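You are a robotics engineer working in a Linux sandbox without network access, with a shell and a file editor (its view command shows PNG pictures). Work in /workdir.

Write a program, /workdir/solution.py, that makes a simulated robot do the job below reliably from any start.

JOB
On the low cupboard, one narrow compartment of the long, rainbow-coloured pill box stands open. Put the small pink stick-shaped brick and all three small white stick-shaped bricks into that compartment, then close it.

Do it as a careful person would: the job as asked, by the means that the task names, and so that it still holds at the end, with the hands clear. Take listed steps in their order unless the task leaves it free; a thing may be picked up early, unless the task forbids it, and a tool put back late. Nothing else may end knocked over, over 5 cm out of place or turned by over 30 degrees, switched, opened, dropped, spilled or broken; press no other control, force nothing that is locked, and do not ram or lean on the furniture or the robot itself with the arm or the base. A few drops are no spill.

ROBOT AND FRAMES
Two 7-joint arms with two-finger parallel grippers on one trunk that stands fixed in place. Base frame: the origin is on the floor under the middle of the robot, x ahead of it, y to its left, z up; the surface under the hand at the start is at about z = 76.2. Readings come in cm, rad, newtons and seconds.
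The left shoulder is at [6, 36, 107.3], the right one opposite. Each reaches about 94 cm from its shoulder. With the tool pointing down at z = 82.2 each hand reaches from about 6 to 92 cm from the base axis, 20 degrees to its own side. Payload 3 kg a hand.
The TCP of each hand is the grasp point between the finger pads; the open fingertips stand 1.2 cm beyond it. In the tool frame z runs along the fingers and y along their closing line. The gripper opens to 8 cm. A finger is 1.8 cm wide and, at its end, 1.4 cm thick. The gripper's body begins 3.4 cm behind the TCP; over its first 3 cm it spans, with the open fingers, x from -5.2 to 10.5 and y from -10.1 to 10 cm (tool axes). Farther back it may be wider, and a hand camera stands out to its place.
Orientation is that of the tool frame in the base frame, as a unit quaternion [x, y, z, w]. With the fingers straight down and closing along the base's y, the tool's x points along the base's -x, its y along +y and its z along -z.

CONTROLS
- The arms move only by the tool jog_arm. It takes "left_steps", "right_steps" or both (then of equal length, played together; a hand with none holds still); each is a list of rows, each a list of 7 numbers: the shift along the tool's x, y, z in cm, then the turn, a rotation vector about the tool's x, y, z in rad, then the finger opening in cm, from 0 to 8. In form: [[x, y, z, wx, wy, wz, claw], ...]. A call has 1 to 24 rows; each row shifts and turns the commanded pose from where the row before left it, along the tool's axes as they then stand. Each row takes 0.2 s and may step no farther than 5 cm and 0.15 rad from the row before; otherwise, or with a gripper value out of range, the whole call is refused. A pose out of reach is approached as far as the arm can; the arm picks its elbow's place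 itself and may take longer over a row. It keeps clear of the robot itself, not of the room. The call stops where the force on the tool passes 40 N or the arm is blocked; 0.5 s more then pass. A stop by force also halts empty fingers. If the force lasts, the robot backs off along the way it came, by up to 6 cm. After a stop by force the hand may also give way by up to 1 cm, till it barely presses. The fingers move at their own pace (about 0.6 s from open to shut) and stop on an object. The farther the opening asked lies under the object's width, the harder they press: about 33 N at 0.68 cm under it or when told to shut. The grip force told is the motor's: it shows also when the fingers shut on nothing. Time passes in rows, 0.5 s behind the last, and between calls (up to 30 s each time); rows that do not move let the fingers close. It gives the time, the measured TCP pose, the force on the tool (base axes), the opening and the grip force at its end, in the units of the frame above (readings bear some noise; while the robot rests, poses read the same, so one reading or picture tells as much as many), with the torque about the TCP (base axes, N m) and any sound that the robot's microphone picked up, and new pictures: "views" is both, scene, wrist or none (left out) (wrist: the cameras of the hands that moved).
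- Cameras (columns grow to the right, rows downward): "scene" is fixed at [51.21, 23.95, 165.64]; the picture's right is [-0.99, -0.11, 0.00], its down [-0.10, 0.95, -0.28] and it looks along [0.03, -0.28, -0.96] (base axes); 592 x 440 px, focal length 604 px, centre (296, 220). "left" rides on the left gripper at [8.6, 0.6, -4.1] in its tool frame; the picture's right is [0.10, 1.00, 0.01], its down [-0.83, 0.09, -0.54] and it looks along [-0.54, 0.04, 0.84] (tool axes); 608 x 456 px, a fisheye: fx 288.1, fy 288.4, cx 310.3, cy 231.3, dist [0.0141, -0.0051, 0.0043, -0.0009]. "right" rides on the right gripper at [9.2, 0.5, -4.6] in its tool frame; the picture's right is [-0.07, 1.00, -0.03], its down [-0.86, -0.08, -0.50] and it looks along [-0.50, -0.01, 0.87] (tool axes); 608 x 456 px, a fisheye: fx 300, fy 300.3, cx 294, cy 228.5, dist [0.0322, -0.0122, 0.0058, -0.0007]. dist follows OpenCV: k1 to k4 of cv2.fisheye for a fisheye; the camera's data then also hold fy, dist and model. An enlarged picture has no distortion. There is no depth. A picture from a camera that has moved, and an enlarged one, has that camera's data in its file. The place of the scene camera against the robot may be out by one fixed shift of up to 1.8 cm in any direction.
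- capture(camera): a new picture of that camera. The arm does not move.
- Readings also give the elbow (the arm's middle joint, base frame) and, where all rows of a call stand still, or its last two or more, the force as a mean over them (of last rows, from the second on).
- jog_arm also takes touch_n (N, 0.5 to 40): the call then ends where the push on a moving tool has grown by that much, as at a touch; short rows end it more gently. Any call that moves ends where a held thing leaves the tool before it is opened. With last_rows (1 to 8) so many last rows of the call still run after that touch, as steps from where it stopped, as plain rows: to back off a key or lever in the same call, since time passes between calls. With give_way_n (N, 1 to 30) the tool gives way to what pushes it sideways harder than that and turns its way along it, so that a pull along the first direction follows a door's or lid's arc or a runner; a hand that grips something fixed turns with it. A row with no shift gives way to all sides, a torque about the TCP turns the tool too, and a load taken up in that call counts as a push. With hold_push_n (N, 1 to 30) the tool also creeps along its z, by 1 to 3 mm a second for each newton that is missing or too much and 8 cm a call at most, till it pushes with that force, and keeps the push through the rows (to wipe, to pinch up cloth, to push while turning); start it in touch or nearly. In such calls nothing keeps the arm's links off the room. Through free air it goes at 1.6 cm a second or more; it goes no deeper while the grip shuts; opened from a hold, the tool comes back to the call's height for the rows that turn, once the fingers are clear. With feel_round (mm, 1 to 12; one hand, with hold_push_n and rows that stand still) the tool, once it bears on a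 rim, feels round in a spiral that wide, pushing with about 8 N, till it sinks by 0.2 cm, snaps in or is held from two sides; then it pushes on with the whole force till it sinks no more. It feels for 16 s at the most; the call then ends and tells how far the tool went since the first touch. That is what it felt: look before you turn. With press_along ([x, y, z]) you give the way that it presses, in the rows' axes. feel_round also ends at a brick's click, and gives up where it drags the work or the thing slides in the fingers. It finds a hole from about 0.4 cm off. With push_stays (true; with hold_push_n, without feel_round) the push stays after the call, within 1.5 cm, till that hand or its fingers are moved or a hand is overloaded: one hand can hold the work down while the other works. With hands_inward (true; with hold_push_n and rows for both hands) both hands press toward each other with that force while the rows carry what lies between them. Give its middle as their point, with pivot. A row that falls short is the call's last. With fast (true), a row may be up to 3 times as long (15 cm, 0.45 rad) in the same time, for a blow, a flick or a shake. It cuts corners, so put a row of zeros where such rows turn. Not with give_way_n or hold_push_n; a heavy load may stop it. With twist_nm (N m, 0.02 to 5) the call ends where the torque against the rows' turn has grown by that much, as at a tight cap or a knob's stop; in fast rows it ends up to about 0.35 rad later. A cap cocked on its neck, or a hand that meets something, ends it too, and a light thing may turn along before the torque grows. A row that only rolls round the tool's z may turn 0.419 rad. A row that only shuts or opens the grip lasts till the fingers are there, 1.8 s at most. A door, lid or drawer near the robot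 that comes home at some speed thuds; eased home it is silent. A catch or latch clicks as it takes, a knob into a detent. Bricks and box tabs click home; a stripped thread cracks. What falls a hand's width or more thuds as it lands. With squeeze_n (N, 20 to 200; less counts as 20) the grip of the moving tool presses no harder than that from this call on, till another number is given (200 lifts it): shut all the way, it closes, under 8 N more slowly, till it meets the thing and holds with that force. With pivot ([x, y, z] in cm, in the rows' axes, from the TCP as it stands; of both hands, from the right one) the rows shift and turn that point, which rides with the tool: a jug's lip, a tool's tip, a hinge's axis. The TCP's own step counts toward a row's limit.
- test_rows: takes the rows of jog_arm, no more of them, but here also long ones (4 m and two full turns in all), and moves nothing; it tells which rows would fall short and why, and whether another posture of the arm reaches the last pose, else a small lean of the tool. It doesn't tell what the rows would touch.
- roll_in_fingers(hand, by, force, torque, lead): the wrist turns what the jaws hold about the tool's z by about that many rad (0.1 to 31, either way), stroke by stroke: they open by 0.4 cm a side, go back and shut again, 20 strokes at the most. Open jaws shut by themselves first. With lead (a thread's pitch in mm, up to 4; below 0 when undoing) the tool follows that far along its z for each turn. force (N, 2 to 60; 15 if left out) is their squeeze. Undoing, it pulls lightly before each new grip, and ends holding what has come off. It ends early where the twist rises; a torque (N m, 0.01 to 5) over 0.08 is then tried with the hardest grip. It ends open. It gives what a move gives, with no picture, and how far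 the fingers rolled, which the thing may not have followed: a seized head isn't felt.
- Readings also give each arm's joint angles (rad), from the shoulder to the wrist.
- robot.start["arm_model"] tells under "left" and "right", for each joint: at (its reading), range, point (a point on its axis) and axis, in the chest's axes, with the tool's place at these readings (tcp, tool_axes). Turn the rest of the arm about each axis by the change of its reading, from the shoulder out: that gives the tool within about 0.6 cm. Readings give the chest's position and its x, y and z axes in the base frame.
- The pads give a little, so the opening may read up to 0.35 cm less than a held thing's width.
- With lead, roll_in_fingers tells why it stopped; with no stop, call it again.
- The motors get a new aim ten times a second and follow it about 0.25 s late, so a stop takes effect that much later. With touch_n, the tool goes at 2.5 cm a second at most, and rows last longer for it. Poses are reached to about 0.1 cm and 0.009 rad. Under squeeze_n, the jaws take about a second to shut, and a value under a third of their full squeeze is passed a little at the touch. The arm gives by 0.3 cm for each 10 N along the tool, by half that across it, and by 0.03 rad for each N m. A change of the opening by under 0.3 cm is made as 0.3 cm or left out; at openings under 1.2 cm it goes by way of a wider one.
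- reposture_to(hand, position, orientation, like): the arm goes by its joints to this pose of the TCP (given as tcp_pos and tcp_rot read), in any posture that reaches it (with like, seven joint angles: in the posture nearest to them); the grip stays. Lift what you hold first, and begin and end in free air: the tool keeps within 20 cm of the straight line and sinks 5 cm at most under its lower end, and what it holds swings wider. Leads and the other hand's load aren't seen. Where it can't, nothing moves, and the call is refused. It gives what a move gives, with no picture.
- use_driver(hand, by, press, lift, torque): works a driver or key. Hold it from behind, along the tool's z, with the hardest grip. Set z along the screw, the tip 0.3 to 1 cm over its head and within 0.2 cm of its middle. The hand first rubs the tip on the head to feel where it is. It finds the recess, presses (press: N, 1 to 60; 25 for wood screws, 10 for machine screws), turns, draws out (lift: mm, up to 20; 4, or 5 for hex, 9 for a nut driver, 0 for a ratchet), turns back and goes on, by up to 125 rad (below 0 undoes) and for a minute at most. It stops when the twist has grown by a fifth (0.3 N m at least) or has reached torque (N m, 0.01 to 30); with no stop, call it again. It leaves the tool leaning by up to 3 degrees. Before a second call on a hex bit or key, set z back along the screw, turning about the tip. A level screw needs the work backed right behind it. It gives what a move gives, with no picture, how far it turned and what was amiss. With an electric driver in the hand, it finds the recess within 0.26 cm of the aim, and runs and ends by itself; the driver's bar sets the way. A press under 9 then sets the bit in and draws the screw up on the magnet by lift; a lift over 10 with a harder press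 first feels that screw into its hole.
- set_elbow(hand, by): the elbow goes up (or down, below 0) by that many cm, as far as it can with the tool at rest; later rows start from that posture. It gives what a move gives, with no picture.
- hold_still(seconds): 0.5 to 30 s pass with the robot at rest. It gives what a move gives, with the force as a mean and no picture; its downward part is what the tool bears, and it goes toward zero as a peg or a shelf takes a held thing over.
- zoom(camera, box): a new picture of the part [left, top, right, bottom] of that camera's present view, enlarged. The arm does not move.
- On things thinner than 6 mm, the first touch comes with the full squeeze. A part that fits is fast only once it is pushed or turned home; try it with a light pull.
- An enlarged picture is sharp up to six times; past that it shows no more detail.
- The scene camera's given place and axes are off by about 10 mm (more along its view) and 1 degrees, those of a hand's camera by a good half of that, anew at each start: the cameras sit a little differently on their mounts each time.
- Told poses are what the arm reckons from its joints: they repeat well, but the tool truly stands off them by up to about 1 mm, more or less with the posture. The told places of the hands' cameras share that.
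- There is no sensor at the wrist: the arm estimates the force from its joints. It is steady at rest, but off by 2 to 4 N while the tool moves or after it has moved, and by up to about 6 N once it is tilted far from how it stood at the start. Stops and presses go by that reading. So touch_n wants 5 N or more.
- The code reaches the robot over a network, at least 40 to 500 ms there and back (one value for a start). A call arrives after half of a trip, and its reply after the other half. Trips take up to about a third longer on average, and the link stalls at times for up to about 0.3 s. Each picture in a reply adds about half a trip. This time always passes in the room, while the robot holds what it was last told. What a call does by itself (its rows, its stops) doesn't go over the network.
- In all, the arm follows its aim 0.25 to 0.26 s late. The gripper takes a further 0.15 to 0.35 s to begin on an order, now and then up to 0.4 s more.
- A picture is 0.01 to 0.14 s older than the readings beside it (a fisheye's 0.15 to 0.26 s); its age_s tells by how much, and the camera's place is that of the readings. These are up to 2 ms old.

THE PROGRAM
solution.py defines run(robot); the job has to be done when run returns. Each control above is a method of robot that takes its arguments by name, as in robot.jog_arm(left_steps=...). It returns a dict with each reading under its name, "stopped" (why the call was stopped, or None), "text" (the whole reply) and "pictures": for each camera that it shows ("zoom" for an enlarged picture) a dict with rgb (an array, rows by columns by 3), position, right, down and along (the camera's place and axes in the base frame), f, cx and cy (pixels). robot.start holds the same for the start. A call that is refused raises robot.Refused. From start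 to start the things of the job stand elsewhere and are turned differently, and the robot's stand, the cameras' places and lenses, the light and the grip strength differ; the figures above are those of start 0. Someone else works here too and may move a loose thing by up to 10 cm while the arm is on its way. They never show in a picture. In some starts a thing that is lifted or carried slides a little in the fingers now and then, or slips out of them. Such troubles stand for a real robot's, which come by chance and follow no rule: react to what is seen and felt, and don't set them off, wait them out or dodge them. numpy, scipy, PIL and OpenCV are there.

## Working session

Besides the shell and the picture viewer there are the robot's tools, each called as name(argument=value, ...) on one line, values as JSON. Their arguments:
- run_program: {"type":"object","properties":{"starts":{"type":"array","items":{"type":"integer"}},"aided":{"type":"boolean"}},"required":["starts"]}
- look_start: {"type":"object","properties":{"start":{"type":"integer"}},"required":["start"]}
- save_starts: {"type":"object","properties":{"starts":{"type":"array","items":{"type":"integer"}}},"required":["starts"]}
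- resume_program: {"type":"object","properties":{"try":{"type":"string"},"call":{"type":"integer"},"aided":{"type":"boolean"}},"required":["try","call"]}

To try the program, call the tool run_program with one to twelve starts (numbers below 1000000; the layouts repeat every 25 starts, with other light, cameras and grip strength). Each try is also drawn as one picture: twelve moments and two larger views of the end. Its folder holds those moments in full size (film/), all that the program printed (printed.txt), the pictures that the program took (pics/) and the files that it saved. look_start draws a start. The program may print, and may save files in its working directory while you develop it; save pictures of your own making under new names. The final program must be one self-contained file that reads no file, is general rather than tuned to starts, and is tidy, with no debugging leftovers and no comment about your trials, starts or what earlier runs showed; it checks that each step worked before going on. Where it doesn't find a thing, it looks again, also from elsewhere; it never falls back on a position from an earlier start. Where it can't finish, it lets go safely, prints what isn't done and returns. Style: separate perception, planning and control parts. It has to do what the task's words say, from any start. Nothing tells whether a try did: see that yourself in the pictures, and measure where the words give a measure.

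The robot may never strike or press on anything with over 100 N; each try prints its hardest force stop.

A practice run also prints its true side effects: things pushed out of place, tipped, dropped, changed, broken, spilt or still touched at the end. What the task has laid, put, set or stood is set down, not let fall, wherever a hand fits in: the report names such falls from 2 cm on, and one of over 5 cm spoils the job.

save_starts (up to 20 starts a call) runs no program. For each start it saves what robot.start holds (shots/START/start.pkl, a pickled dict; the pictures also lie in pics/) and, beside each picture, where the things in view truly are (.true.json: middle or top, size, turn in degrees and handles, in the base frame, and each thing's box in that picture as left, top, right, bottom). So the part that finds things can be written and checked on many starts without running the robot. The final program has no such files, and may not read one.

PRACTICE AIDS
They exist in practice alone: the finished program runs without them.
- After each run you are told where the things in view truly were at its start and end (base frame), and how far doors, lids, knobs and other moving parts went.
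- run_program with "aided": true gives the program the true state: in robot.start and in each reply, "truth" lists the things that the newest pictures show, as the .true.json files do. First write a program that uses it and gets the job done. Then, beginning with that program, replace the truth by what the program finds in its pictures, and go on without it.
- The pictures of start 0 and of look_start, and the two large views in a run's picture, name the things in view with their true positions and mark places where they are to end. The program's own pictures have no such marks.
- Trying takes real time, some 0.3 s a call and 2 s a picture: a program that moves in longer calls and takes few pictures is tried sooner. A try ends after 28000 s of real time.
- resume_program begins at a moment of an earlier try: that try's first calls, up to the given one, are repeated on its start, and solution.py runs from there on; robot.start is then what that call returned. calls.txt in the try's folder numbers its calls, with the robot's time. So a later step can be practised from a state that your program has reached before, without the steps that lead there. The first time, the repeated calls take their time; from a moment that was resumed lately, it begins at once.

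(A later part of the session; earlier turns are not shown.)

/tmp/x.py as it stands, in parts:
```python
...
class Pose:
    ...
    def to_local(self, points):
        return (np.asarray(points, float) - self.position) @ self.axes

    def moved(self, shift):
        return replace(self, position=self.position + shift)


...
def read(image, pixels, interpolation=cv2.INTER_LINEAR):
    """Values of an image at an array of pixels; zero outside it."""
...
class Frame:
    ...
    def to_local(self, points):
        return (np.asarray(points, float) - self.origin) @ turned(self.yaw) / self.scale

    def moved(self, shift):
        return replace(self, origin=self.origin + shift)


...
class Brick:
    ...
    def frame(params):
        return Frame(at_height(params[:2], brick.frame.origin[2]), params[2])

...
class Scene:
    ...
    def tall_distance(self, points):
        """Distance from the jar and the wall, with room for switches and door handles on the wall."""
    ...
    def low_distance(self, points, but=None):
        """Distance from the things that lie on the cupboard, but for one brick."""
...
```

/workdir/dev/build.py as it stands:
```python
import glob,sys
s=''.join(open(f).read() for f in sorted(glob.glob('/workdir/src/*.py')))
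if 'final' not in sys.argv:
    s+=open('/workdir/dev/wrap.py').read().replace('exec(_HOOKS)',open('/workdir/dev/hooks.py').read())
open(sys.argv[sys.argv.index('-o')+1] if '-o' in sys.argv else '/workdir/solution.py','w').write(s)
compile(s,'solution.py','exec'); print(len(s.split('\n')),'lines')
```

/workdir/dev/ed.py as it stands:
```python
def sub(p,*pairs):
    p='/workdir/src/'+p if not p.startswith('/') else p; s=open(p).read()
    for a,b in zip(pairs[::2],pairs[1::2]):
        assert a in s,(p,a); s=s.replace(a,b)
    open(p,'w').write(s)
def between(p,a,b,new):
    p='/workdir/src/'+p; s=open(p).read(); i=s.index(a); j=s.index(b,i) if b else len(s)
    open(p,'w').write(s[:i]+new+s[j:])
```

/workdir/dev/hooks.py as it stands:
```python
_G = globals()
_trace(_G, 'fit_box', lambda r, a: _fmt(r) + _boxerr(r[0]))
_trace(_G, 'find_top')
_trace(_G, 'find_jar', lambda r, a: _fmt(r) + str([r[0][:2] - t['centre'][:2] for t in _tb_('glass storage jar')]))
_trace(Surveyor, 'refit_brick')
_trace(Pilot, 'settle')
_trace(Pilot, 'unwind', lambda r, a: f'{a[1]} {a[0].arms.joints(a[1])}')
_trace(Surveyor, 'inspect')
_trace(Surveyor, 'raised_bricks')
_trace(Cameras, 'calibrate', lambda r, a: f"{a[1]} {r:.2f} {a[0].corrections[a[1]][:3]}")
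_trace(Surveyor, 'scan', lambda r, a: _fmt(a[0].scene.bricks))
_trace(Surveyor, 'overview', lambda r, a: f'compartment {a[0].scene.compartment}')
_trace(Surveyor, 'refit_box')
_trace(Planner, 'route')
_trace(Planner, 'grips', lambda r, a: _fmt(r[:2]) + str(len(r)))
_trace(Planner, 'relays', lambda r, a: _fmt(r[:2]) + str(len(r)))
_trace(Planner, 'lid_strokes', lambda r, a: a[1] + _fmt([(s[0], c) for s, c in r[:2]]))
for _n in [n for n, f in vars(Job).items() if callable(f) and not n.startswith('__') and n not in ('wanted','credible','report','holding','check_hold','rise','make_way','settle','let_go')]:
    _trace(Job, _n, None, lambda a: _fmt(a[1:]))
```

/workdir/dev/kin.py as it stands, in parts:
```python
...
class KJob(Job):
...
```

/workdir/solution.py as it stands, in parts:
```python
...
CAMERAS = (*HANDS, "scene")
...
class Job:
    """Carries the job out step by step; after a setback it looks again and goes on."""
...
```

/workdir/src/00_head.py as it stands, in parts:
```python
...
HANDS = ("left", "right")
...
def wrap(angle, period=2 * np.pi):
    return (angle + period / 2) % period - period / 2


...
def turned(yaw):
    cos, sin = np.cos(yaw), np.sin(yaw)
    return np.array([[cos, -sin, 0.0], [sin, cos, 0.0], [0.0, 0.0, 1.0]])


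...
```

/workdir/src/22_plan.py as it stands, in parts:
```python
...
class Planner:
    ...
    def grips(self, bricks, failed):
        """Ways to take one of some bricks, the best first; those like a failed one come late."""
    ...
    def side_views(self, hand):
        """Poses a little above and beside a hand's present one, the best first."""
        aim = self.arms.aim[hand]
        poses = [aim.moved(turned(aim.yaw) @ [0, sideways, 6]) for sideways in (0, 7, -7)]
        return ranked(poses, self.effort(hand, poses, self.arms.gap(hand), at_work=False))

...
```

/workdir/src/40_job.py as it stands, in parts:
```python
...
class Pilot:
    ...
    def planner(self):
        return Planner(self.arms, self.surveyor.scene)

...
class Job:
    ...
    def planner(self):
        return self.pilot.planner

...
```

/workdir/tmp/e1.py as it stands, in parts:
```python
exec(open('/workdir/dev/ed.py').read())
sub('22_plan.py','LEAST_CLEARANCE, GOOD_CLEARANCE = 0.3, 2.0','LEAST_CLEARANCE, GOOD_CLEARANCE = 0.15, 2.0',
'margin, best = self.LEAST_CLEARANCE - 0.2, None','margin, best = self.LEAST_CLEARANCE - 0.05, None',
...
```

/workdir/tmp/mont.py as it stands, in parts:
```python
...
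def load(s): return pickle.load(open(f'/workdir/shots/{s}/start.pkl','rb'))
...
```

```bash
cd /workdir && python dev/build.py && cat dev/lib.py | head -40 && (timeout 560 python dev/kin.py 0 1 0 1 2 3 4 5 6 7 8 9 10 11 12 > tmp/k0.txt 2>&1 & timeout 560 python dev/kin.py 0 1 13 14 15 16 17 18 19 20 21 22 23 24 > tmp/k1.txt 2>&1; wait; cat tmp/k0.txt tmp/k1.txt)
```

```text
1956 lines
import glob,pickle,json,sys,time,os
PADGEO=(-0.56,0.99,0.937,0.862)
for _f in sorted(glob.glob('/workdir/src/[0-8]*.py')): exec(compile(open(_f).read(),_f,'exec'))
np.set_printoptions(precision=2,suppress=True,linewidth=160)
class Fr:
    def __init__(s,st,h): s.position=np.array(st[h+'_tcp_pos']); s.axes=Rotation.from_quat(st[h+'_tcp_rot']).as_matrix()
    def to_base(s,p): return s.position+np.asarray(p)@s.axes.T
def start(s): return pickle.load(open(f'/workdir/shots/{s}/start.pkl','rb'))
def truth(s): return sum([json.load(open(f'/workdir/shots/{s}/pics/000_{c}.true.json'))['things'] for c in('scene','left','right')],[])
def fake_zoom(v,pts,n=608):
    l=(np.asarray(pts)-v.position)@v.axes.T; t=l[:,:2]/l[:,2:]; lo,hi=t.min(0),t.max(0); f=n/(hi-lo).max(); c=n/2-f*(lo+hi)/2
    u,w=np.meshgrid(np.arange(n),np.arange(n)); rays=np.dstack([(u-c[0]+.5)/f,(w-c[1]+.5)/f,u*0+1])@v.axes
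    return View(dict(rgb=read(v.rgb,v.project(v.position+rays)),position=v.position,right=v.axes[0],down=v.axes[1],along=v.axes[2],f=f,cx=c[0],cy=c[1]))
def hide_fingers(v,P,gap=8):
    for s in(-1,1):
        v.hide(P.to_base(lattice([-1.1,1.1],[s*(gap/2-.2),s*(gap/2+1.7)],[-0.8,1.4])))
        v.hide(P.to_base(np.r_[lattice([-1.2,1.2],[s*(gap/2+.5),s*(gap/2+1.8)],[-0.4]),lattice([-1.2,1.2],[s*(gap/2+.5),s*(gap/2+3)],[-3.4])]))
class Done(BaseException): pass
class Replay:
    class Refused(Exception): pass
    def __init__(s,d,stop=10**9):
        s.d=d; s.rec=pickle.load(open(d+'/rec.pkl','rb')); s.start=s.rec[0][2]; s.n=0; s.stop=stop
        fs=sorted(glob.glob(d+'/pics/*.png'),key=lambda f:int(os.path.basename(f).split('_')[0]))[3:]
        s.files=dict(zip([n for n,x in enumerate(s.rec) if n and isinstance(x[2],dict) and x[2]['pictures']],fs))
    def reply(s,n):
        r=dict(s.rec[n][2])
        r['pictures']={k:dict(p,rgb=cv2.imread(s.files[n])[...,::-1].copy()) for k,p in r['pictures'].items()}
        return r
    def state(s,n):
        while 'left_tcp_pos' not in s.rec[n][2]: n-=1
        return s.rec[n][2]
    def __getattr__(s,name):
        def call(**k):
            s.n+=1
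            if s.n>=len(s.rec) or s.n>s.stop or s.rec[s.n][0]!=name: raise Done(f'at {s.n} {name}')
            return s.reply(s.n)
        return call
def replay(d,stop=10**9):
    r=Replay(d,stop); j=Job(r)
    try: j.carry_out()
0 0 OK  r0/0 r0/0 r14/0 r-14/0R r0/0 u cl1.2 hi4 ed5 13s  
0 1 OK  l0/0 l0/0 u r0/0 u l28/-70R u l0/0 cl1.2 hi4 ed8 13s  
0 2 OK  l0/0 u l0/10 l0/0 u u r-14/0 u u u cl1.1 hi4 ed3 6s  
0 3 OK  l0/0 l0/0 l0/0 l0/0 cl1.2 hi4 ed3 5s  
0 4 OK  l0/0 l0/0 l-7/0 l-14/0 u cl1.2 hi4 ed7 6s  
0 5 OK  r0/0 r0/0 r0/0 r0/0 cl1.2 hi4 ed2 4s  
0 6 OK  r0/0 r0/-10 r-7/-10 r0/30 cl1.2 hi4 ed3 9s  
0 7 OK  r0/0 r0/10 r0/0 r0/-30 u cl1.2 hi4 ed5 7s  
0 8 OK  l0/0 l0/0 l0/0 l-21/0 u cl1.2 hi4 ed4 10s  
0 9 OK  r0/0 r0/0 r0/30 r35/-30 cl1.1 hi4 ed3 7s  
0 10 OK  l0/0 l0/0 l7/30 u u u r-14/0 u cl0.9 hi4 ed3 13s  
0 11 OK  r0/0 r0/0 r0/0 r-21/-20 cl1.1 hi4 ed6 7s  
0 12 OK  r0/0 r0/10 l0/30 l0/80R l0/0 cl1.2 hi4 ed8 11s  
0 13 OK  r0/10 r0/0 r0/0 r0/0 u cl1.2 hi4 ed7 7s  
0 14 OK  r0/0 r0/0 r0/0 r0/0 cl1.3 hi4 ed8 4s  
0 15 OK  l0/0 l0/0 u r0/0 r0/0 u cl1.2 hi4 ed9 8s  
0 16 OK  l0/0 l0/0 l0/0 r-7/0 u cl1.2 hi4 ed7 9s  
0 17 OK  r-7/0 r28/0 u u r-14/0 r35/0 u cl0.9 hi4 ed8 9s  
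0 18 OK  r0/0 r0/0 r0/0 u r0/0 u cl1.2 hi4 ed4 7s  
0 19 OK  r0/0 r0/0 r0/0 r0/0 cl1.2 hi4 ed5 6s  
0 20 OK  r0/0 r0/0 r0/10 r-14/10 cl1.2 hi4 ed4 9s  
0 21 OK  l0/0 l0/0 l0/0 l0/0 u cl1.2 hi4 ed9 5s  
0 22 OK  l0/0 u u l0/-10 u l0/0 u r-14/-30 u cl0.7 hi4 ed6 9s  
0 23 OK  l0/0 l-14/0 r35/0 u u l-7/90R l0/0 u cl1.3 hi4 ed3 13s  
0 24 OK  r0/0 r0/0 r0/0 r0/0 cl1.2 hi4 ed2 7s  
```

run_program(starts=[22], aided=true)

```text
start 22: the program ran to its end; ended at 308 s after 139 calls; force stops 0; side effects: none; picture: runs/027_start22/film.png
truly, at the start (base frame, cm): four-stud brick middle [43.7, -4.4, 76.9], turned -167.0 degrees; parts box top [51.7, 15.4, 76.8], turned 92.0 degrees; four-stud brick middle [41.5, 23.0, 76.9], turned -27.0 degrees; four-stud brick middle [66.8, -26.3, 76.9], turned 116.0 degrees; four-stud brick middle [44.8, 9.6, 76.9], turned 85.0 degrees; flip middle [48.3, 15.2, 80.7], turned to 125.0 degrees (shut 0.0, open 125.0); lid middle [38.9, -21.2, 93.3], turned -84.0 degrees; kitchen scale tare button middle [39.9, 31.7, 78.5], slid to -0.0 (shut 0.0, open 0.2); kitchen scale middle [49.0, 36.4, 77.5], turned -95.0 degrees; square brick middle [63.1, -17.0, 77.3], turned 79.0 degrees; flip middle [51.5, 23.2, 79.0], turned to -0.0 degrees (shut 0.0, open 125.0); three-stud brick middle [65.9, -17.4, 77.3], turned 75.0 degrees; six-stud brick middle [68.2, -17.6, 77.3], turned 90.0 degrees; sorting tray middle [66.0, -14.4, 77.7], turned 85.0 degrees; flip middle [51.6, 20.6, 79.0], turned to -0.0 degrees (shut 0.0, open 125.0); four-stud brick middle [63.9, -11.2, 77.3], turned 81.0 degrees
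truly, at the end (base frame, cm): four-stud brick middle [51.6, 14.7, 77.3], turned -5.0 degrees; parts box top [51.8, 15.4, 76.8], turned 92.0 degrees; four-stud brick middle [52.1, 14.6, 77.9], turned 180.0 degrees; four-stud brick middle [51.4, 16.0, 77.9], turned 3.0 degrees; four-stud brick middle [51.6, 15.8, 77.3], turned 2.0 degrees; flip middle [51.9, 15.4, 79.0], turned to -0.0 degrees (shut 0.0, open 125.0); lid middle [38.9, -21.2, 93.3], turned -84.0 degrees; glass storage jar middle [38.9, -21.2, 84.8], turned -84.0 degrees
truly, parts that move: flip turns from 0 (shut) to 125 (open) degrees: 125 at the start, 125 to 125 on the way, 125 at the end; kitchen scale tare button slides from 0 (shut) to 2 (open) mm: -0 at the start, -0 to -0 on the way, -0 at the end; flip turns from 0 (shut) to 125 (open) degrees: -0 at the start, -0 to -0 on the way, -0 at the end; flip turns from 0 (shut) to 125 (open) degrees: -0 at the start, -0 to -0 on the way, -0 at the end; flip turns from 0 (shut) to 125 (open) degrees: 125 at the start, -0 to 125 on the way, -0 at the end; flip turns from 0 (shut) to 125 (open) degrees: -0 at the start, -0 to -0 on the way, -0 at the end; flip turns from 0 (shut) to 125 (open) degrees: -0 at the start, -0 to -0 on the way, -0 at the end; flip turns from 0 (shut) to 125 (open) degrees: -0 at the start, -0 to -0 on the way, -0 at the end
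The four bricks are in the compartment and its lid is shut.
```

```bash
cd /workdir && grep -E "grips|refit_brick|scan|Look|!" runs/027_start22/log.txt | cut -c1-330 | head -30; cat runs/027_start22/printed.txt
```

```text
[22]    scan [white([41.41 22.85 76.56] 153 q1.00 err[-0.09 -0.15] -0), white([ 67.01 -26.2   76.56] 117 q1.00 err[0.21 0.1 ] 1), pink([43.69 -4.29 76.56] 14 q0.99 err[-0.01  0.11] 1), white([44.69  9.39 76.56] 85 q0.93 err[-0.11 -0.21] 0)] (4.7s)
[22]       grips [G(left P([43.69 -4.29 77.79] 194 0) gap1.6 skew=0 direct=True), G(left P([43.69 -4.29 77.79] 14 0) gap1.6 skew=0 direct=True)]530 (1.7s)
[27]      refit_brick pink([43.77 -4.28 76.56] 13 q0.99 err[0.07 0.12] 0) (0.1s)
[45]       grips [G(left P([44.69  9.39 77.81] 95 0) gap2.0 skew=-10 direct=True), G(left P([44.69  9.39 77.81] 105 0) gap2.4 skew=-20 direct=True)]300 (1.2s)
[48]      refit_brick white([44.67  9.61 76.58] 85 q1.00 err[-0.13  0.01] 0) (0.1s)
[64]       grips [G(left P([41.41 22.85 77.81] 153 0) gap1.6 skew=0 direct=True), G(left P([41.37 22.86 77.91] -17 -7) gap2.0 skew=-10 direct=True)]147 (0.8s)
[68]      refit_brick white([41.45 23.03 76.58] 153 q1.00 err[-0.05  0.03] -0) (0.1s)
[83]       grips [G(right P([ 67.07 -26.24  78.04] 147 -14) gap2.9 skew=-30 direct=True), G(right P([ 67.04 -26.22  77.96] 147 -7) gap2.9 skew=-30 direct=True)]10 (0.6s)
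[90]      refit_brick white([ 66.9  -26.42  76.63] 117 q1.00 err[ 0.1  -0.12] 1) (0.1s)
[124]    scan [] (4.3s)
The four bricks are in the compartment and its lid is shut.
```

```bash
cd /workdir && grep -E "^\[(11[0-9]|12[0-6])\]" runs/026_start22/log.txt | cut -c1-230 | head -40; ls tmp/*.py | head -30
```

```text
[110]      refit_brick None (0.0s)
[110]      ! aim a white brick is not where it was seen
[110]     ! take a white brick is not where it was seen
[110]    ! stow a white brick is not where it was seen
[110]   ! work a white brick is not where it was seen
[110]  > work []
[110]   > back_off []
[110]   > survey []
[110]    route [P([37.54 15.5  82.81] 356 28), P([ 37.54  15.5  112.61] 356 28), P([ 48.   -20.   112.61] 180 0), P([ 50.86 -14.99 112.61] 175 0), P([ 50.86 -14.99 112.61] 175 0), P([ 50.86 -14.99 112.61] 175 0)] (1.5s)
[111]      jog r 24 [40.4, 5.5, 112.56] F [-0.6, 0.8, 0.1] gap 3.67 t 250.5  
[112]      jog r 24 [48.76, -18.44, 112.44] F [-1.3, -1.7, 0.0] gap 3.67 t 256.1  
[113]      jog r 2 [50.87, -14.97, 112.59] F [-1.3, -1.9, 0.1] gap 3.67 t 257.2  
[114]      jog r 1 [50.88, -14.95, 112.6] F [-0.6, -1.6, 0.1] gap 7.99 t 258.6  
[115]    unwind right [ 0.25 -0.2   0.17  2.14  0.04  1.19  0.49] (0.1s)
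[115]    route [P([ 31.07  65.87 109.55] 230 0), P([ 31.07  65.87 112.61] 230 0), P([ 42.88  47.36 112.61] 202 0), P([ 54.69  28.84 112.61] 175 0), P([ 54.69  28.84 112.61] 175 0), P([ 54.69  28.84 112.61] 175 0)] (0.0s)
[116]      jog l 18 [54.68, 28.81, 112.57] F [-1.3, 1.5, 0.7] gap 7.99 t 264.9  
[116]    unwind left [ 0.17 -0.21 -0.02  2.16 -0.01  1.18  0.07] (0.0s)
[119]     fit_box [F([51.78 15.3  76.61] 92.5 s0.999), 0.98]err[ 0.08 -0.1  -0.03] 0.5 (0.1s)
[119]     find_top F([54.79  6.76 76.61] -5.0 s1.000) (0.4s)
[119]     find_jar [[ 38.79 -21.64  76.61], 0.45][array([-0.11, -0.44])] (0.1s)
[119]     find_jar [[ 39.99 -22.04  76.61], 1.07][array([ 1.09, -0.84])] (0.3s)
[119]    overview compartment 3 (1.2s)
tmp/e1.py
tmp/e2.py
tmp/fb.py
tmp/g.py
tmp/g2.py
tmp/mont.py
tmp/solution_024.py
tmp/tab.py
tmp/tab2.py
```

```bash
cd /workdir && cat > dev/resume.py <<'E'
# resume.py RUN stowed(comma list) : dev build that can start in the middle of a try (hands at their lookouts)
import sys,pickle,subprocess
subprocess.run(['python','/workdir/dev/build.py'])
st=pickle.load(open(f'/workdir/runs/{sys.argv[1]}/rec.pkl','rb'))[0][2]
keep={k:v for k,v in st.items() if k in('arm_model','chest position','chest axes')}
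open('/workdir/solution.py','a').write(f'''
_run2=run
_init=Job.__init__
def _i(j,r):
    _init(j,r); j.stowed={[c for c in sys.argv[2].split(",") if c]!r}
Job.__init__=_i
def run(robot):
    class R:
        Refused=robot.Refused
        def __getattr__(s,n): return getattr(robot,n)
    r=R(); st=dict({keep!r}); st.update(robot.hold_still(seconds=0.5))
    st['pictures']={{c:robot.capture(camera=c)['pictures'][c] for c in CAMERAS}}
    r.start=st; _run2(r)
''')
E
python dev/resume.py 026_start22 pink,white,white
```

```text
1956 lines
```

resume_program(try="026_start22", call=116, aided=true)

```text
start 22: the program ran to its end; ended at 555 s after 112 calls; force stops 0; side effects: none; picture: runs/028_start22/film.png
truly, at the start (base frame, cm): four-stud brick middle [43.7, -4.4, 76.9], turned -167.0 degrees; parts box top [51.7, 15.4, 76.8], turned 92.0 degrees; four-stud brick middle [41.5, 23.0, 76.9], turned -27.0 degrees; four-stud brick middle [66.8, -26.3, 76.9], turned 116.0 degrees; four-stud brick middle [44.8, 9.6, 76.9], turned 85.0 degrees; flip middle [48.3, 15.2, 80.7], turned to 125.0 degrees (shut 0.0, open 125.0); lid middle [38.9, -21.2, 93.3], turned -84.0 degrees; kitchen scale tare button middle [39.9, 31.7, 78.5], slid to -0.0 (shut 0.0, open 0.2); kitchen scale middle [49.0, 36.4, 77.5], turned -95.0 degrees; square brick middle [63.1, -17.0, 77.3], turned 79.0 degrees; flip middle [51.5, 23.2, 79.0], turned to -0.0 degrees (shut 0.0, open 125.0); three-stud brick middle [65.9, -17.4, 77.3], turned 75.0 degrees; six-stud brick middle [68.2, -17.6, 77.3], turned 90.0 degrees; sorting tray middle [66.0, -14.4, 77.7], turned 85.0 degrees; flip middle [51.6, 20.6, 79.0], turned to -0.0 degrees (shut 0.0, open 125.0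); four-stud brick middle [63.9, -11.2, 77.3], turned 81.0 degrees
truly, at the end (base frame, cm): four-stud brick middle [51.8, 14.7, 77.3], turned 12.0 degrees; parts box top [51.8, 15.4, 76.8], turned 92.0 degrees; four-stud brick middle [51.6, 15.3, 77.4], turned -169.0 degrees; four-stud brick middle [52.0, 14.5, 77.9], turned 2.0 degrees; four-stud brick middle [51.9, 16.2, 77.4], turned 5.0 degrees; flip middle [51.9, 15.4, 79.0], turned to -0.0 degrees (shut 0.0, open 125.0); lid middle [38.9, -21.2, 93.3], turned -84.0 degrees; glass storage jar middle [38.9, -21.2, 84.8], turned -84.0 degrees
truly, parts that move: flip turns from 0 (shut) to 125 (open) degrees: 125 at the start, 124.6 to 125 on the way, 124.6 at the end; kitchen scale tare button slides from 0 (shut) to 2 (open) mm: -0 at the start, -0 to -0 on the way, -0 at the end; flip turns from 0 (shut) to 125 (open) degrees: -0 at the start, -0 to -0 on the way, -0 at the end; flip turns from 0 (shut) to 125 (open) degrees: -0 at the start, -0 to -0 on the way, -0 at the end; flip turns from 0 (shut) to 125 (open) degrees: 125 at the start, -0 to 125 on the way, -0 at the end; flip turns from 0 (shut) to 125 (open) degrees: -0 at the start, -0 to -0 on the way, -0 at the end; flip turns from 0 (shut) to 125 (open) degrees: -0 at the start, -0 to -0 on the way, -0 at the end; flip turns from 0 (shut) to 125 (open) degrees: -0 at the start, -0 to -0 on the way, -0 at the end
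The four bricks are in the compartment and its lid is shut.
```

```bash
cd /workdir && grep -E "grips|refit_brick|scan|Look|!|settle" runs/028_start22/log.txt | cut -c1-260 | head -30; grep -E "^\[(2[5-9]|3[0-9]|4[0-9])\].*jog" runs/028_start22/log.txt | cut -c1-150
```

```text
[22]    scan [white([46.51 15.54 76.55] 85 q0.99 err[-0.09 -0.16] -1)] (4.5s)
[22]       grips [G(right P([46.51 15.54 78.05] 355 28) gap3.7 skew=90 direct=False), G(right P([46.37 15.58 78.06] 345 35) gap3.8 skew=-80 direct=False)]67 (2.8s)
[28]      refit_brick None (0.0s)
[34]      refit_brick None (0.0s)
[45]      refit_brick white([46.32 15.63 76.55] 86 q0.60 err[-0.28 -0.07] -0) (0.1s)
[53]     settle 0.02 (0.0s)
[59]     settle 0.13 (0.0s)
[62]       grips [G(right P([41.95 15.43 77.8 ] 390 0) gap1.6 skew=0 direct=True), G(right P([41.95 15.43 77.8 ] 380 0) gap2.0 skew=10 direct=True)]56 (0.2s)
[65]      refit_brick white([41.88 15.32 76.57] 31 q0.99 err[-0.22 -0.08] 1) (0.1s)
[67]     settle 0.01 (0.0s)
[74]     settle -0.01 (0.0s)
[93]    scan [] (4.7s)
[103]     settle 0.01 (0.0s)
[25]         jog r 24 [41.15, 3.38, 112.56] F [-1.0, -1.7, -0.3] gap 3.7 t 306.0  
[26]         jog r 24 [42.09, 15.62, 82.25] F [-2.2, -1.1, 0.9] gap 3.7 t 311.6  
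[27]         jog r 2 [46.51, 15.58, 81.75] F [-1.7, -0.8, 0.2] gap 3.7 t 312.7  
[29]        jog r 24 [39.88, 7.6, 99.07] F [-1.4, 0.6, 0.0] gap 3.7 t 320.6  
[30]        jog r 24 [45.46, -11.28, 99.07] F [-2.1, 0.8, -0.1] gap 3.7 t 326.1  
[31]        jog r 24 [47.54, -9.7, 99.07] F [-1.3, -1.1, 0.5] gap 3.7 t 331.7  
[32]        jog r 24 [46.76, 9.33, 99.09] F [-0.8, -1.9, -0.1] gap 3.7 t 337.2  
[33]        jog r 14 [46.52, 15.66, 87.82] F [-0.3, -1.3, 1.9] gap 3.7 t 340.8  
[35]        jog r 24 [47.04, 1.47, 99.03] F [0.9, 0.6, 0.3] gap 3.7 t 346.7  
[36]        jog r 24 [47.92, -17.61, 99.09] F [-0.9, 0.8, 0.3] gap 3.7 t 352.2  
[37]        jog r 24 [43.05, -3.4, 99.08] F [-0.4, -0.6, -0.1] gap 3.7 t 357.9  
[38]        jog r 24 [37.56, 15.55, 99.11] F [-1.4, -2.1, -0.1] gap 3.7 t 363.5  
[39]        jog r 14 [46.55, 15.61, 81.73] F [-1.2, 0.2, 0.0] gap 3.7 t 367.0  
[40]        jog r 24 [39.84, 7.68, 99.1] F [-0.9, 1.1, -0.3] gap 3.7 t 374.5  
[41]        jog r 24 [45.36, -11.3, 99.06] F [-0.9, 0.1, -0.2] gap 3.7 t 380.0  
[42]        jog r 24 [47.69, -7.69, 99.05] F [0.2, -1.7, 0.8] gap 3.7 t 385.6  
[43]        jog r 24 [47.27, 14.99, 99.05] F [-0.5, -2.0, 0.5] gap 3.7 t 391.1  
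[44]        jog r 14 [47.09, 22.55, 87.81] F [-0.7, -0.7, 1.3] gap 3.7 t 394.6  
[46]        jog r 24 [47.4, 5.47, 98.98] F [-1.0, -0.8, 0.3] gap 3.7 t 400.7  
[47]        jog r 24 [47.9, -17.14, 99.09] F [-0.3, -0.3, 0.6] gap 3.7 t 406.3  
[48]        jog r 24 [43.09, -3.42, 99.01] F [-0.1, -1.7, 0.1] gap 3.7 t 411.9  
[49]        jog r 24 [37.54, 15.63, 99.07] F [0.3, -1.7, 1.1] gap 3.7 t 417.4  
```

View /workdir/runs/028_start22/film.png

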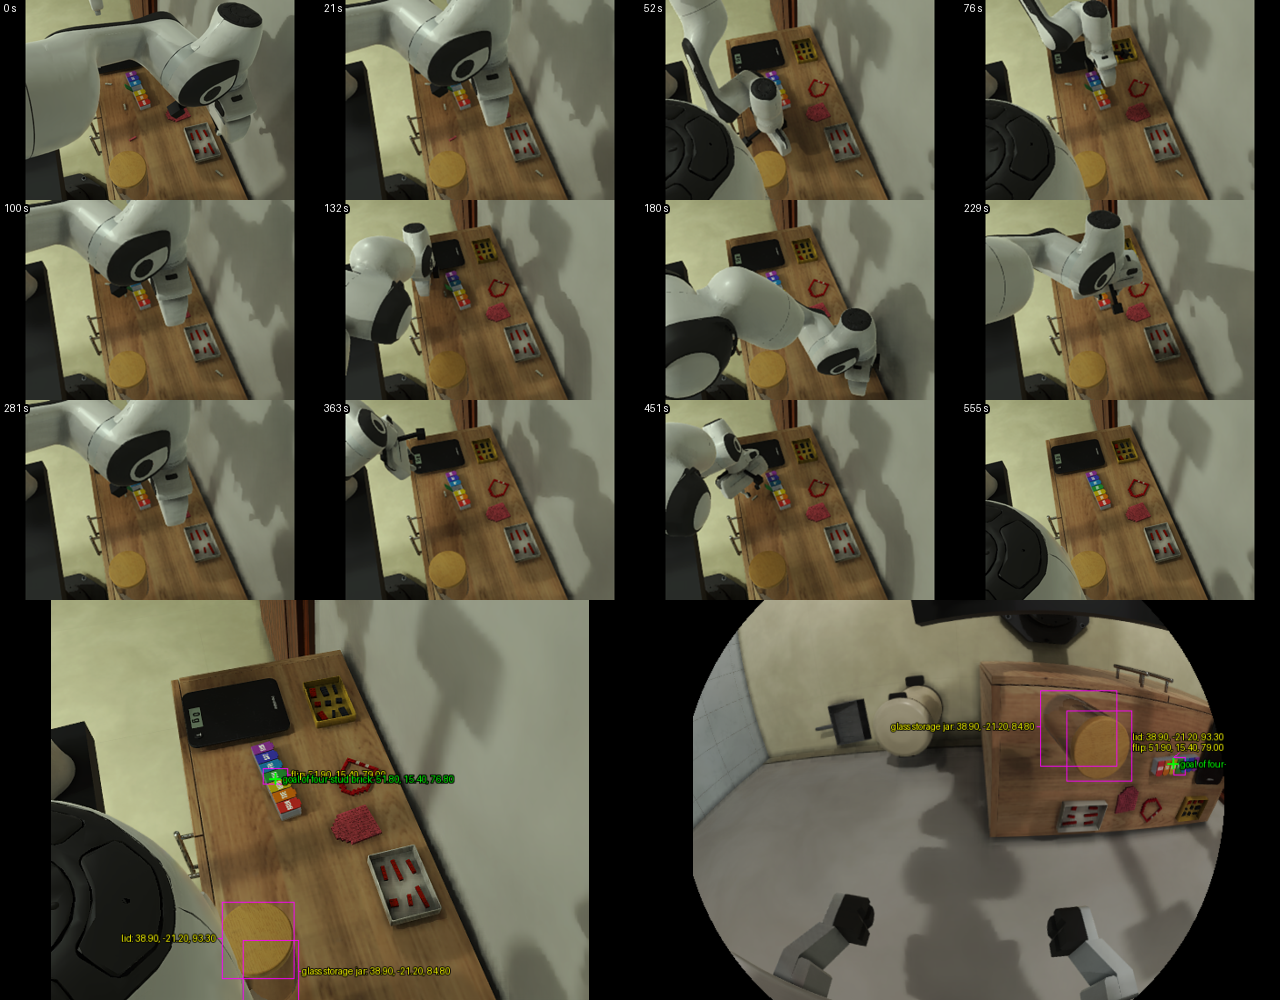

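```bash
cd /workdir && python - <<'E'
exec(open('dev/ed.py').read())
sub('22_plan.py','''        """Poses a little above and beside a hand's present one, the best first."""
        aim = self.arms.aim[hand]
        poses = [aim.moved(turned(aim.yaw) @ [0, sideways, 6]) for sideways in (0, 7, -7)]
''','''        """Poses a little above, beside and behind a hand's present one, the best first."""
        aim = self.arms.aim[hand]
        poses = [aim.moved(turned(aim.yaw) @ shift) for shift in ([0, 0, 6], [0, 7, 6], [0, -7, 6], [-7, 0, 3])]
''')
E
python dev/resume.py 026_start22 pink,white,white
```

```text
1956 lines
```

resume_program(try="026_start22", call=116, aided=true)

```text
start 22: the program ran to its end; ended at 502 s after 104 calls; force stops 0; side effects: none; picture: runs/029_start22/film.png
truly, at the start (base frame, cm): four-stud brick middle [43.7, -4.4, 76.9], turned -167.0 degrees; parts box top [51.7, 15.4, 76.8], turned 92.0 degrees; four-stud brick middle [41.5, 23.0, 76.9], turned -27.0 degrees; four-stud brick middle [66.8, -26.3, 76.9], turned 116.0 degrees; four-stud brick middle [44.8, 9.6, 76.9], turned 85.0 degrees; flip middle [48.3, 15.2, 80.7], turned to 125.0 degrees (shut 0.0, open 125.0); lid middle [38.9, -21.2, 93.3], turned -84.0 degrees; kitchen scale tare button middle [39.9, 31.7, 78.5], slid to -0.0 (shut 0.0, open 0.2); kitchen scale middle [49.0, 36.4, 77.5], turned -95.0 degrees; square brick middle [63.1, -17.0, 77.3], turned 79.0 degrees; flip middle [51.5, 23.2, 79.0], turned to -0.0 degrees (shut 0.0, open 125.0); three-stud brick middle [65.9, -17.4, 77.3], turned 75.0 degrees; six-stud brick middle [68.2, -17.6, 77.3], turned 90.0 degrees; sorting tray middle [66.0, -14.4, 77.7], turned 85.0 degrees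; flip middle [51.6, 20.6, 79.0], turned to -0.0 degrees (shut 0.0, open 125.0); four-stud brick middle [63.9, -11.2, 77.3], turned 81.0 degrees
truly, at the end (base frame, cm): four-stud brick middle [51.8, 14.7, 77.3], turned 12.0 degrees; parts box top [51.8, 15.4, 76.8], turned 92.0 degrees; four-stud brick middle [51.6, 15.4, 77.4], turned -168.0 degrees; four-stud brick middle [51.9, 14.5, 77.9], turned 1.0 degrees; four-stud brick middle [52.0, 16.2, 77.4], turned 5.0 degrees; flip middle [51.9, 15.4, 79.0], turned to -0.0 degrees (shut 0.0, open 125.0); lid middle [38.9, -21.2, 93.3], turned -84.0 degrees; glass storage jar middle [38.9, -21.2, 84.8], turned -84.0 degrees
truly, parts that move: flip turns from 0 (shut) to 125 (open) degrees: 125 at the start, -0 to 125 on the way, -0 at the end; kitchen scale tare button slides from 0 (shut) to 2 (open) mm: -0 at the start, -0 to -0 on the way, -0 at the end; flip turns from 0 (shut) to 125 (open) degrees: -0 at the start, -0 to -0 on the way, -0 at the end; flip turns from 0 (shut) to 125 (open) degrees: -0 at the start, -0 to -0 on the way, -0 at the end; flip turns from 0 (shut) to 125 (open) degrees: -0 at the start, -0 to -0 on the way, -0 at the end; flip turns from 0 (shut) to 125 (open) degrees: -0 at the start, -0 to -0 on the way, -0 at the end; flip turns from 0 (shut) to 125 (open) degrees: -0 at the start, -0 to -0 on the way, -0 at the end; flip turns from 0 (shut) to 125 (open) degrees: -0 at the start, -0 to -0 on the way, -0 at the end
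The four bricks are in the compartment and its lid is shut.
```

```bash
cd /workdir && grep -E "grips|refit_brick|scan|Look|!|settle" runs/029_start22/log.txt | cut -c1-200 | head -30; (timeout 570 python dev/kin.py 1 2 > tmp/k0.txt 2>&1 & timeout 570 python dev/kin.py 301 302 > tmp/k1.txt 2>&1; wait; cat tmp/k0.txt tmp/k1.txt | cut -c1-220)
```

```text
[22]    scan [white([46.55 15.55 76.54] 85 q0.99 err[-0.05 -0.15] -1)] (4.6s)
[22]       grips [G(right P([46.55 15.55 78.04] 355 28) gap3.7 skew=90 direct=False), G(right P([46.41 15.59 78.05] 345 35) gap3.8 skew=-80 direct=False)]68 (2.9s)
[28]      refit_brick None (0.0s)
[34]      refit_brick None (0.0s)
[41]      refit_brick white([46.34 15.73 76.54] 86 q0.99 err[-0.26  0.03] -0) (0.1s)
[45]     settle 0.00 (0.0s)
[51]     settle 0.15 (0.0s)
[54]       grips [G(right P([41.98 15.45 77.77] 390 0) gap1.6 skew=0 direct=True), G(right P([41.98 15.45 77.77] 380 0) gap2.0 skew=10 direct=True)]56 (0.2s)
[57]      refit_brick white([41.86 15.34 76.54] 30 q0.99 err[-0.24 -0.06] 0) (0.1s)
[59]     settle 0.03 (0.0s)
[66]     settle -0.01 (0.0s)
[85]    scan [] (3.8s)
[95]     settle 0.04 (0.0s)
1 0 OK  r0/0 r0/0 r0/-20 l-21/70R u u u l0/0 u u cl0.4 hi4 ed4 16s  
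1 1 BAD l0/0 l0/0 u r-21/-30 u u cl1.5 hi4 ed9 60s 12  no hand can get at a brick 
1 2 OK  r0/0 r0/0 r0/0 u u l0/30 cl1.2 hi4 ed4 5s  
1 3 OK  l0/0 l0/0 l0/0 l0/-30 u cl1.2 hi4 ed5 5s  
1 4 OK  r0/0 r0/-10 l0/0 l-14/0 u cl1.2 hi4 ed9 6s  
1 5 OK  r0/0 r0/0 r0/30 r-7/20 cl1.2 hi4 ed3 6s  
1 6 OK  r0/0 r0/0 r0/10 r0/30 cl1.2 hi4 ed5 8s  
1 7 OK  r0/0 r0/0 r0/0 r7/-20 cl1.0 hi4 ed9 6s  
1 8 OK  l0/0 l0/0 l0/0 l0/-30 u cl1.2 hi4 ed7 5s  
1 9 OK  r0/0 r0/0 r0/0 l-14/0 u cl0.9 hi4 ed9 7s  
1 10 BAD r0/0 l0/0 u l-14/-30R u u l0/0 u u cl0.4 hi4 ed4 81s 12  no hand can get at a brick 
1 11 OK  r0/0 r0/-30 r-21/0 r7/10 cl1.0 hi4 ed4 10s  
1 12 OK  r0/0 r0/0 r-14/30 l-14/-70R u u l0/0 u u cl0.8 hi4 ed5 14s  
1 13 OK  r0/0 r0/30 r0/0 r0/0 u cl1.2 hi4 ed8 7s  
1 14 OK  r0/0 r0/0 r0/0 r0/0 cl1.3 hi4 ed8 5s  
1 15 OK  l0/0 l0/0 r-7/0 r-7/10 u cl1.2 hi4 ed8 8s  
1 16 OK  l0/0 l0/0 l0/0 r-7/0 cl1.2 hi4 ed8 9s  
1 17 OK  r14/0 r-14/0 u r0/0 r-21/20 u cl1.4 hi4 ed5 10s  
1 18 OK  r0/0 r0/0 u r0/0 u r0/0 cl1.2 hi4 ed6 7s  
1 19 OK  r0/0 r0/0 r0/0 r-7/0 u cl1.2 hi4 ed5 6s  
1 20 OK  r0/0 r0/0 r0/0 r-14/10 u cl0.6 hi4 ed3 6s  
1 21 OK  l0/0 l0/0 l0/0 l0/0 cl1.2 hi4 ed7 5s  
1 22 OK  l0/0 u u l0/0 u u r-7/0 r14/80R r0/0 u cl0.8 hi4 ed7 16s  
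1 23 OK  l0/0 l7/30 l-21/30 r21/0 u cl1.0 hi4 ed3 9s  
1 24 OK  r0/0 r0/0 r0/0 r0/10 cl1.1 hi4 ed5 9s  
301 0 OK  r0/0 r0/10 r0/-30 r-21/-10 u cl1.2 hi10 ed4 10s  
301 1 OK  r0/0 r0/0 r0/0 l35/0R u l0/0 u cl1.2 hi10 ed4 11s  
301 2 OK  r0/0 u r0/0 r0/0 r-14/0 cl1.2 hi10 ed7 5s  
301 3 OK  r0/0 r0/0 r0/10 u l0/0 u cl1.3 hi10 ed4 7s  
301 4 OK  r0/0 r-7/0 l0/0 l-7/-10 u u u cl1.2 hi10 ed3 7s  
301 5 OK  r0/0 r0/0 r0/0 r0/0 cl1.2 hi10 ed2 5s  
301 6 OK  l0/0 l0/0 l0/0 l0/0 cl1.2 hi10 ed5 8s  
301 7 OK  l0/0 u l0/0 l0/0 l-14/10 cl0.9 hi10 ed9 8s  
301 8 OK  l0/0 l0/0 l0/0 l-21/0 u u cl1.2 hi10 ed4 8s  
301 9 OK  r0/0 r0/0 r0/0 r35/30 cl1.2 hi10 ed3 6s  
301 10 OK  l0/0 l0/0 l0/-10 u u r-14/20 u u cl1.1 hi10 ed3 9s  
301 11 OK  l0/0 l0/0 r0/0 u r49/-60R r0/0 cl0.2 hi10 ed4 18s  
301 12 OK  l0/0 l0/0 l0/0 u r0/10 u cl1.2 hi10 ed9 7s  
301 13 OK  r0/10 r0/0 r0/0 r0/0 u u cl1.2 hi10 ed7 9s  
301 14 OK  r0/0 r0/0 r-7/0 r-7/0 cl1.0 hi10 ed9 6s  
301 15 OK  l0/0 l0/0 r0/0 u r35/0 cl1.2 hi10 ed4 9s  
301 16 OK  r0/0 r0/0 r0/0 r0/20 cl0.9 hi10 ed6 7s  
301 17 OK  l-14/0 l-14/0 u r7/0 r7/0 cl0.0 hi10 ed6 8s  
301 18 OK  r0/0 r0/0 r0/-10 u u l49/60R r0/0 u cl0.4 hi10 ed7 17s  
301 19 OK  r0/0 r0/0 r0/0 r-7/-20 u cl1.2 hi10 ed4 6s  
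301 20 OK  l0/0 u l0/0 l-7/0 l0/0 cl1.2 hi10 ed4 6s  
301 21 OK  l0/0 l0/0 l-14/0 l0/30 cl0.9 hi10 ed9 9s  
301 22 OK  l0/0 u u l0/0 l0/0 u r-7/0 u cl1.2 hi10 ed6 9s  
301 23 OK  l0/0 l-14/0 r35/0 u l-7/90R l0/0 cl1.3 hi10 ed3 13s  
301 24 OK  l0/10 u l0/-30 u r0/0 u r0/-30 u cl1.2 hi10 ed5 12s  
```

```bash
cd /workdir && cat > tmp/q.py <<'E'
import sys; sys.argv=sys.argv[:1]
exec(open('/workdir/dev/kin.py').read())
for seed,s in((1,1),(1,10)):
    j=KJob(s,seed); sc=j.scene
    for b in sc.bricks:
        g=j.planner.grips([b],[])
        o=b.frame.origin
        print(seed,s,b.colour,o,'local',sc.top.to_local(o),'yaw rel',np.degrees(wrap(b.frame.yaw-sc.top.yaw,np.pi)).round(),'tall',sc.tall_distance(o[None]),'jar',np.linalg.norm((o-sc.jar)[:2]).round(1),'low',sc.low_distance(o[None],b),len(g),[np.linalg.norm(o-j.arms.models[h].points[0]).round() for h in HANDS])
E
python tmp/q.py
```

```text
1 1 white [83.2  -5.18 75.28] local [ -4.19 -20.44   0.  ] yaw rel 89.0 tall [12.43] jar 17.8 low [8.4] 42 [np.float64(93.0), np.float64(89.0)]
1 1 pink [50.81  9.78 75.28] local [-12.34  14.29   0.  ] yaw rel -66.0 tall [33.84] jar 48.6 low [8.71] 249 [np.float64(61.0), np.float64(72.0)]
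1 1 white [91.19  1.91 75.28] local [  6.31 -22.38   0.  ] yaw rel -57.0 tall [15.19] jar 24.9 low [2.81] 0 [np.float64(97.0), np.float64(99.0)]
1 1 white [58.78  3.5  75.28] local [-12.39   4.14   0.  ] yaw rel -71.0 tall [33.04] jar 38.4 low [7.29] 194 [np.float64(70.0), np.float64(73.0)]
1 10 white [72.1  26.2  76.75] local [15.99 17.69  0.  ] yaw rel -54.0 tall [5.51] jar 55.6 low [2.56] 73 [np.float64(73.0), np.float64(96.0)]
1 10 white [42.41  7.6  76.75] local [-14.33   0.13   0.  ] yaw rel -24.0 tall [29.9] jar 35.3 low [9.74] 177 [np.float64(55.0), np.float64(64.0)]
1 10 pink [ 74.7  -22.9   76.75] local [ 16.87 -31.48   0.  ] yaw rel 86.0 tall [4.63] jar 21.8 low [4.87] 0 [np.float64(96.0), np.float64(76.0)]
1 10 white [ 40.52 -25.69  76.75] local [-17.38 -33.07   0.  ] yaw rel -32.0 tall [7.22] jar 12.6 low [11.52] 68 [np.float64(77.0), np.float64(47.0)]
```

```bash
cd /workdir && python dev/build.py final && awk 'length>120' solution.py; python -m pyflakes solution.py 2>&1 | head; python - <<'E'
import ast,re
s=open('/workdir/solution.py').read()
t=ast.parse(s)
names=[n.name for n in ast.walk(t) if isinstance(n,(ast.FunctionDef,ast.ClassDef))]+[x.id for n in ast.walk(t) if isinstance(n,ast.Assign) for tt in n.targets for x in ast.walk(tt) if isinstance(x,ast.Name) and x.id.isupper()]
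print([n for n in set(names) if len(re.findall(r'\b'+n+r'\b',s))<2])
print(re.findall(r'.*(?:truth|open\(|pickle|start \d|trial|debug).*',s))
E
cp solution.py tmp/solution_030.py; rm -rf tmp/src_030; cp -r src tmp/src_030
```

```text
1863 lines
python3.13: No module named pyflakes
[]
['        def misses(trial):', '            return np.sum((edge_probes(model(trial), count)[0] - found) * normals, axis=2) * 4 / reach', '        def residuals(trial):', '            miss = misses(trial)', '            return np.concatenate([(softened * weight).ravel(), (trial - guess) / spread])']
```

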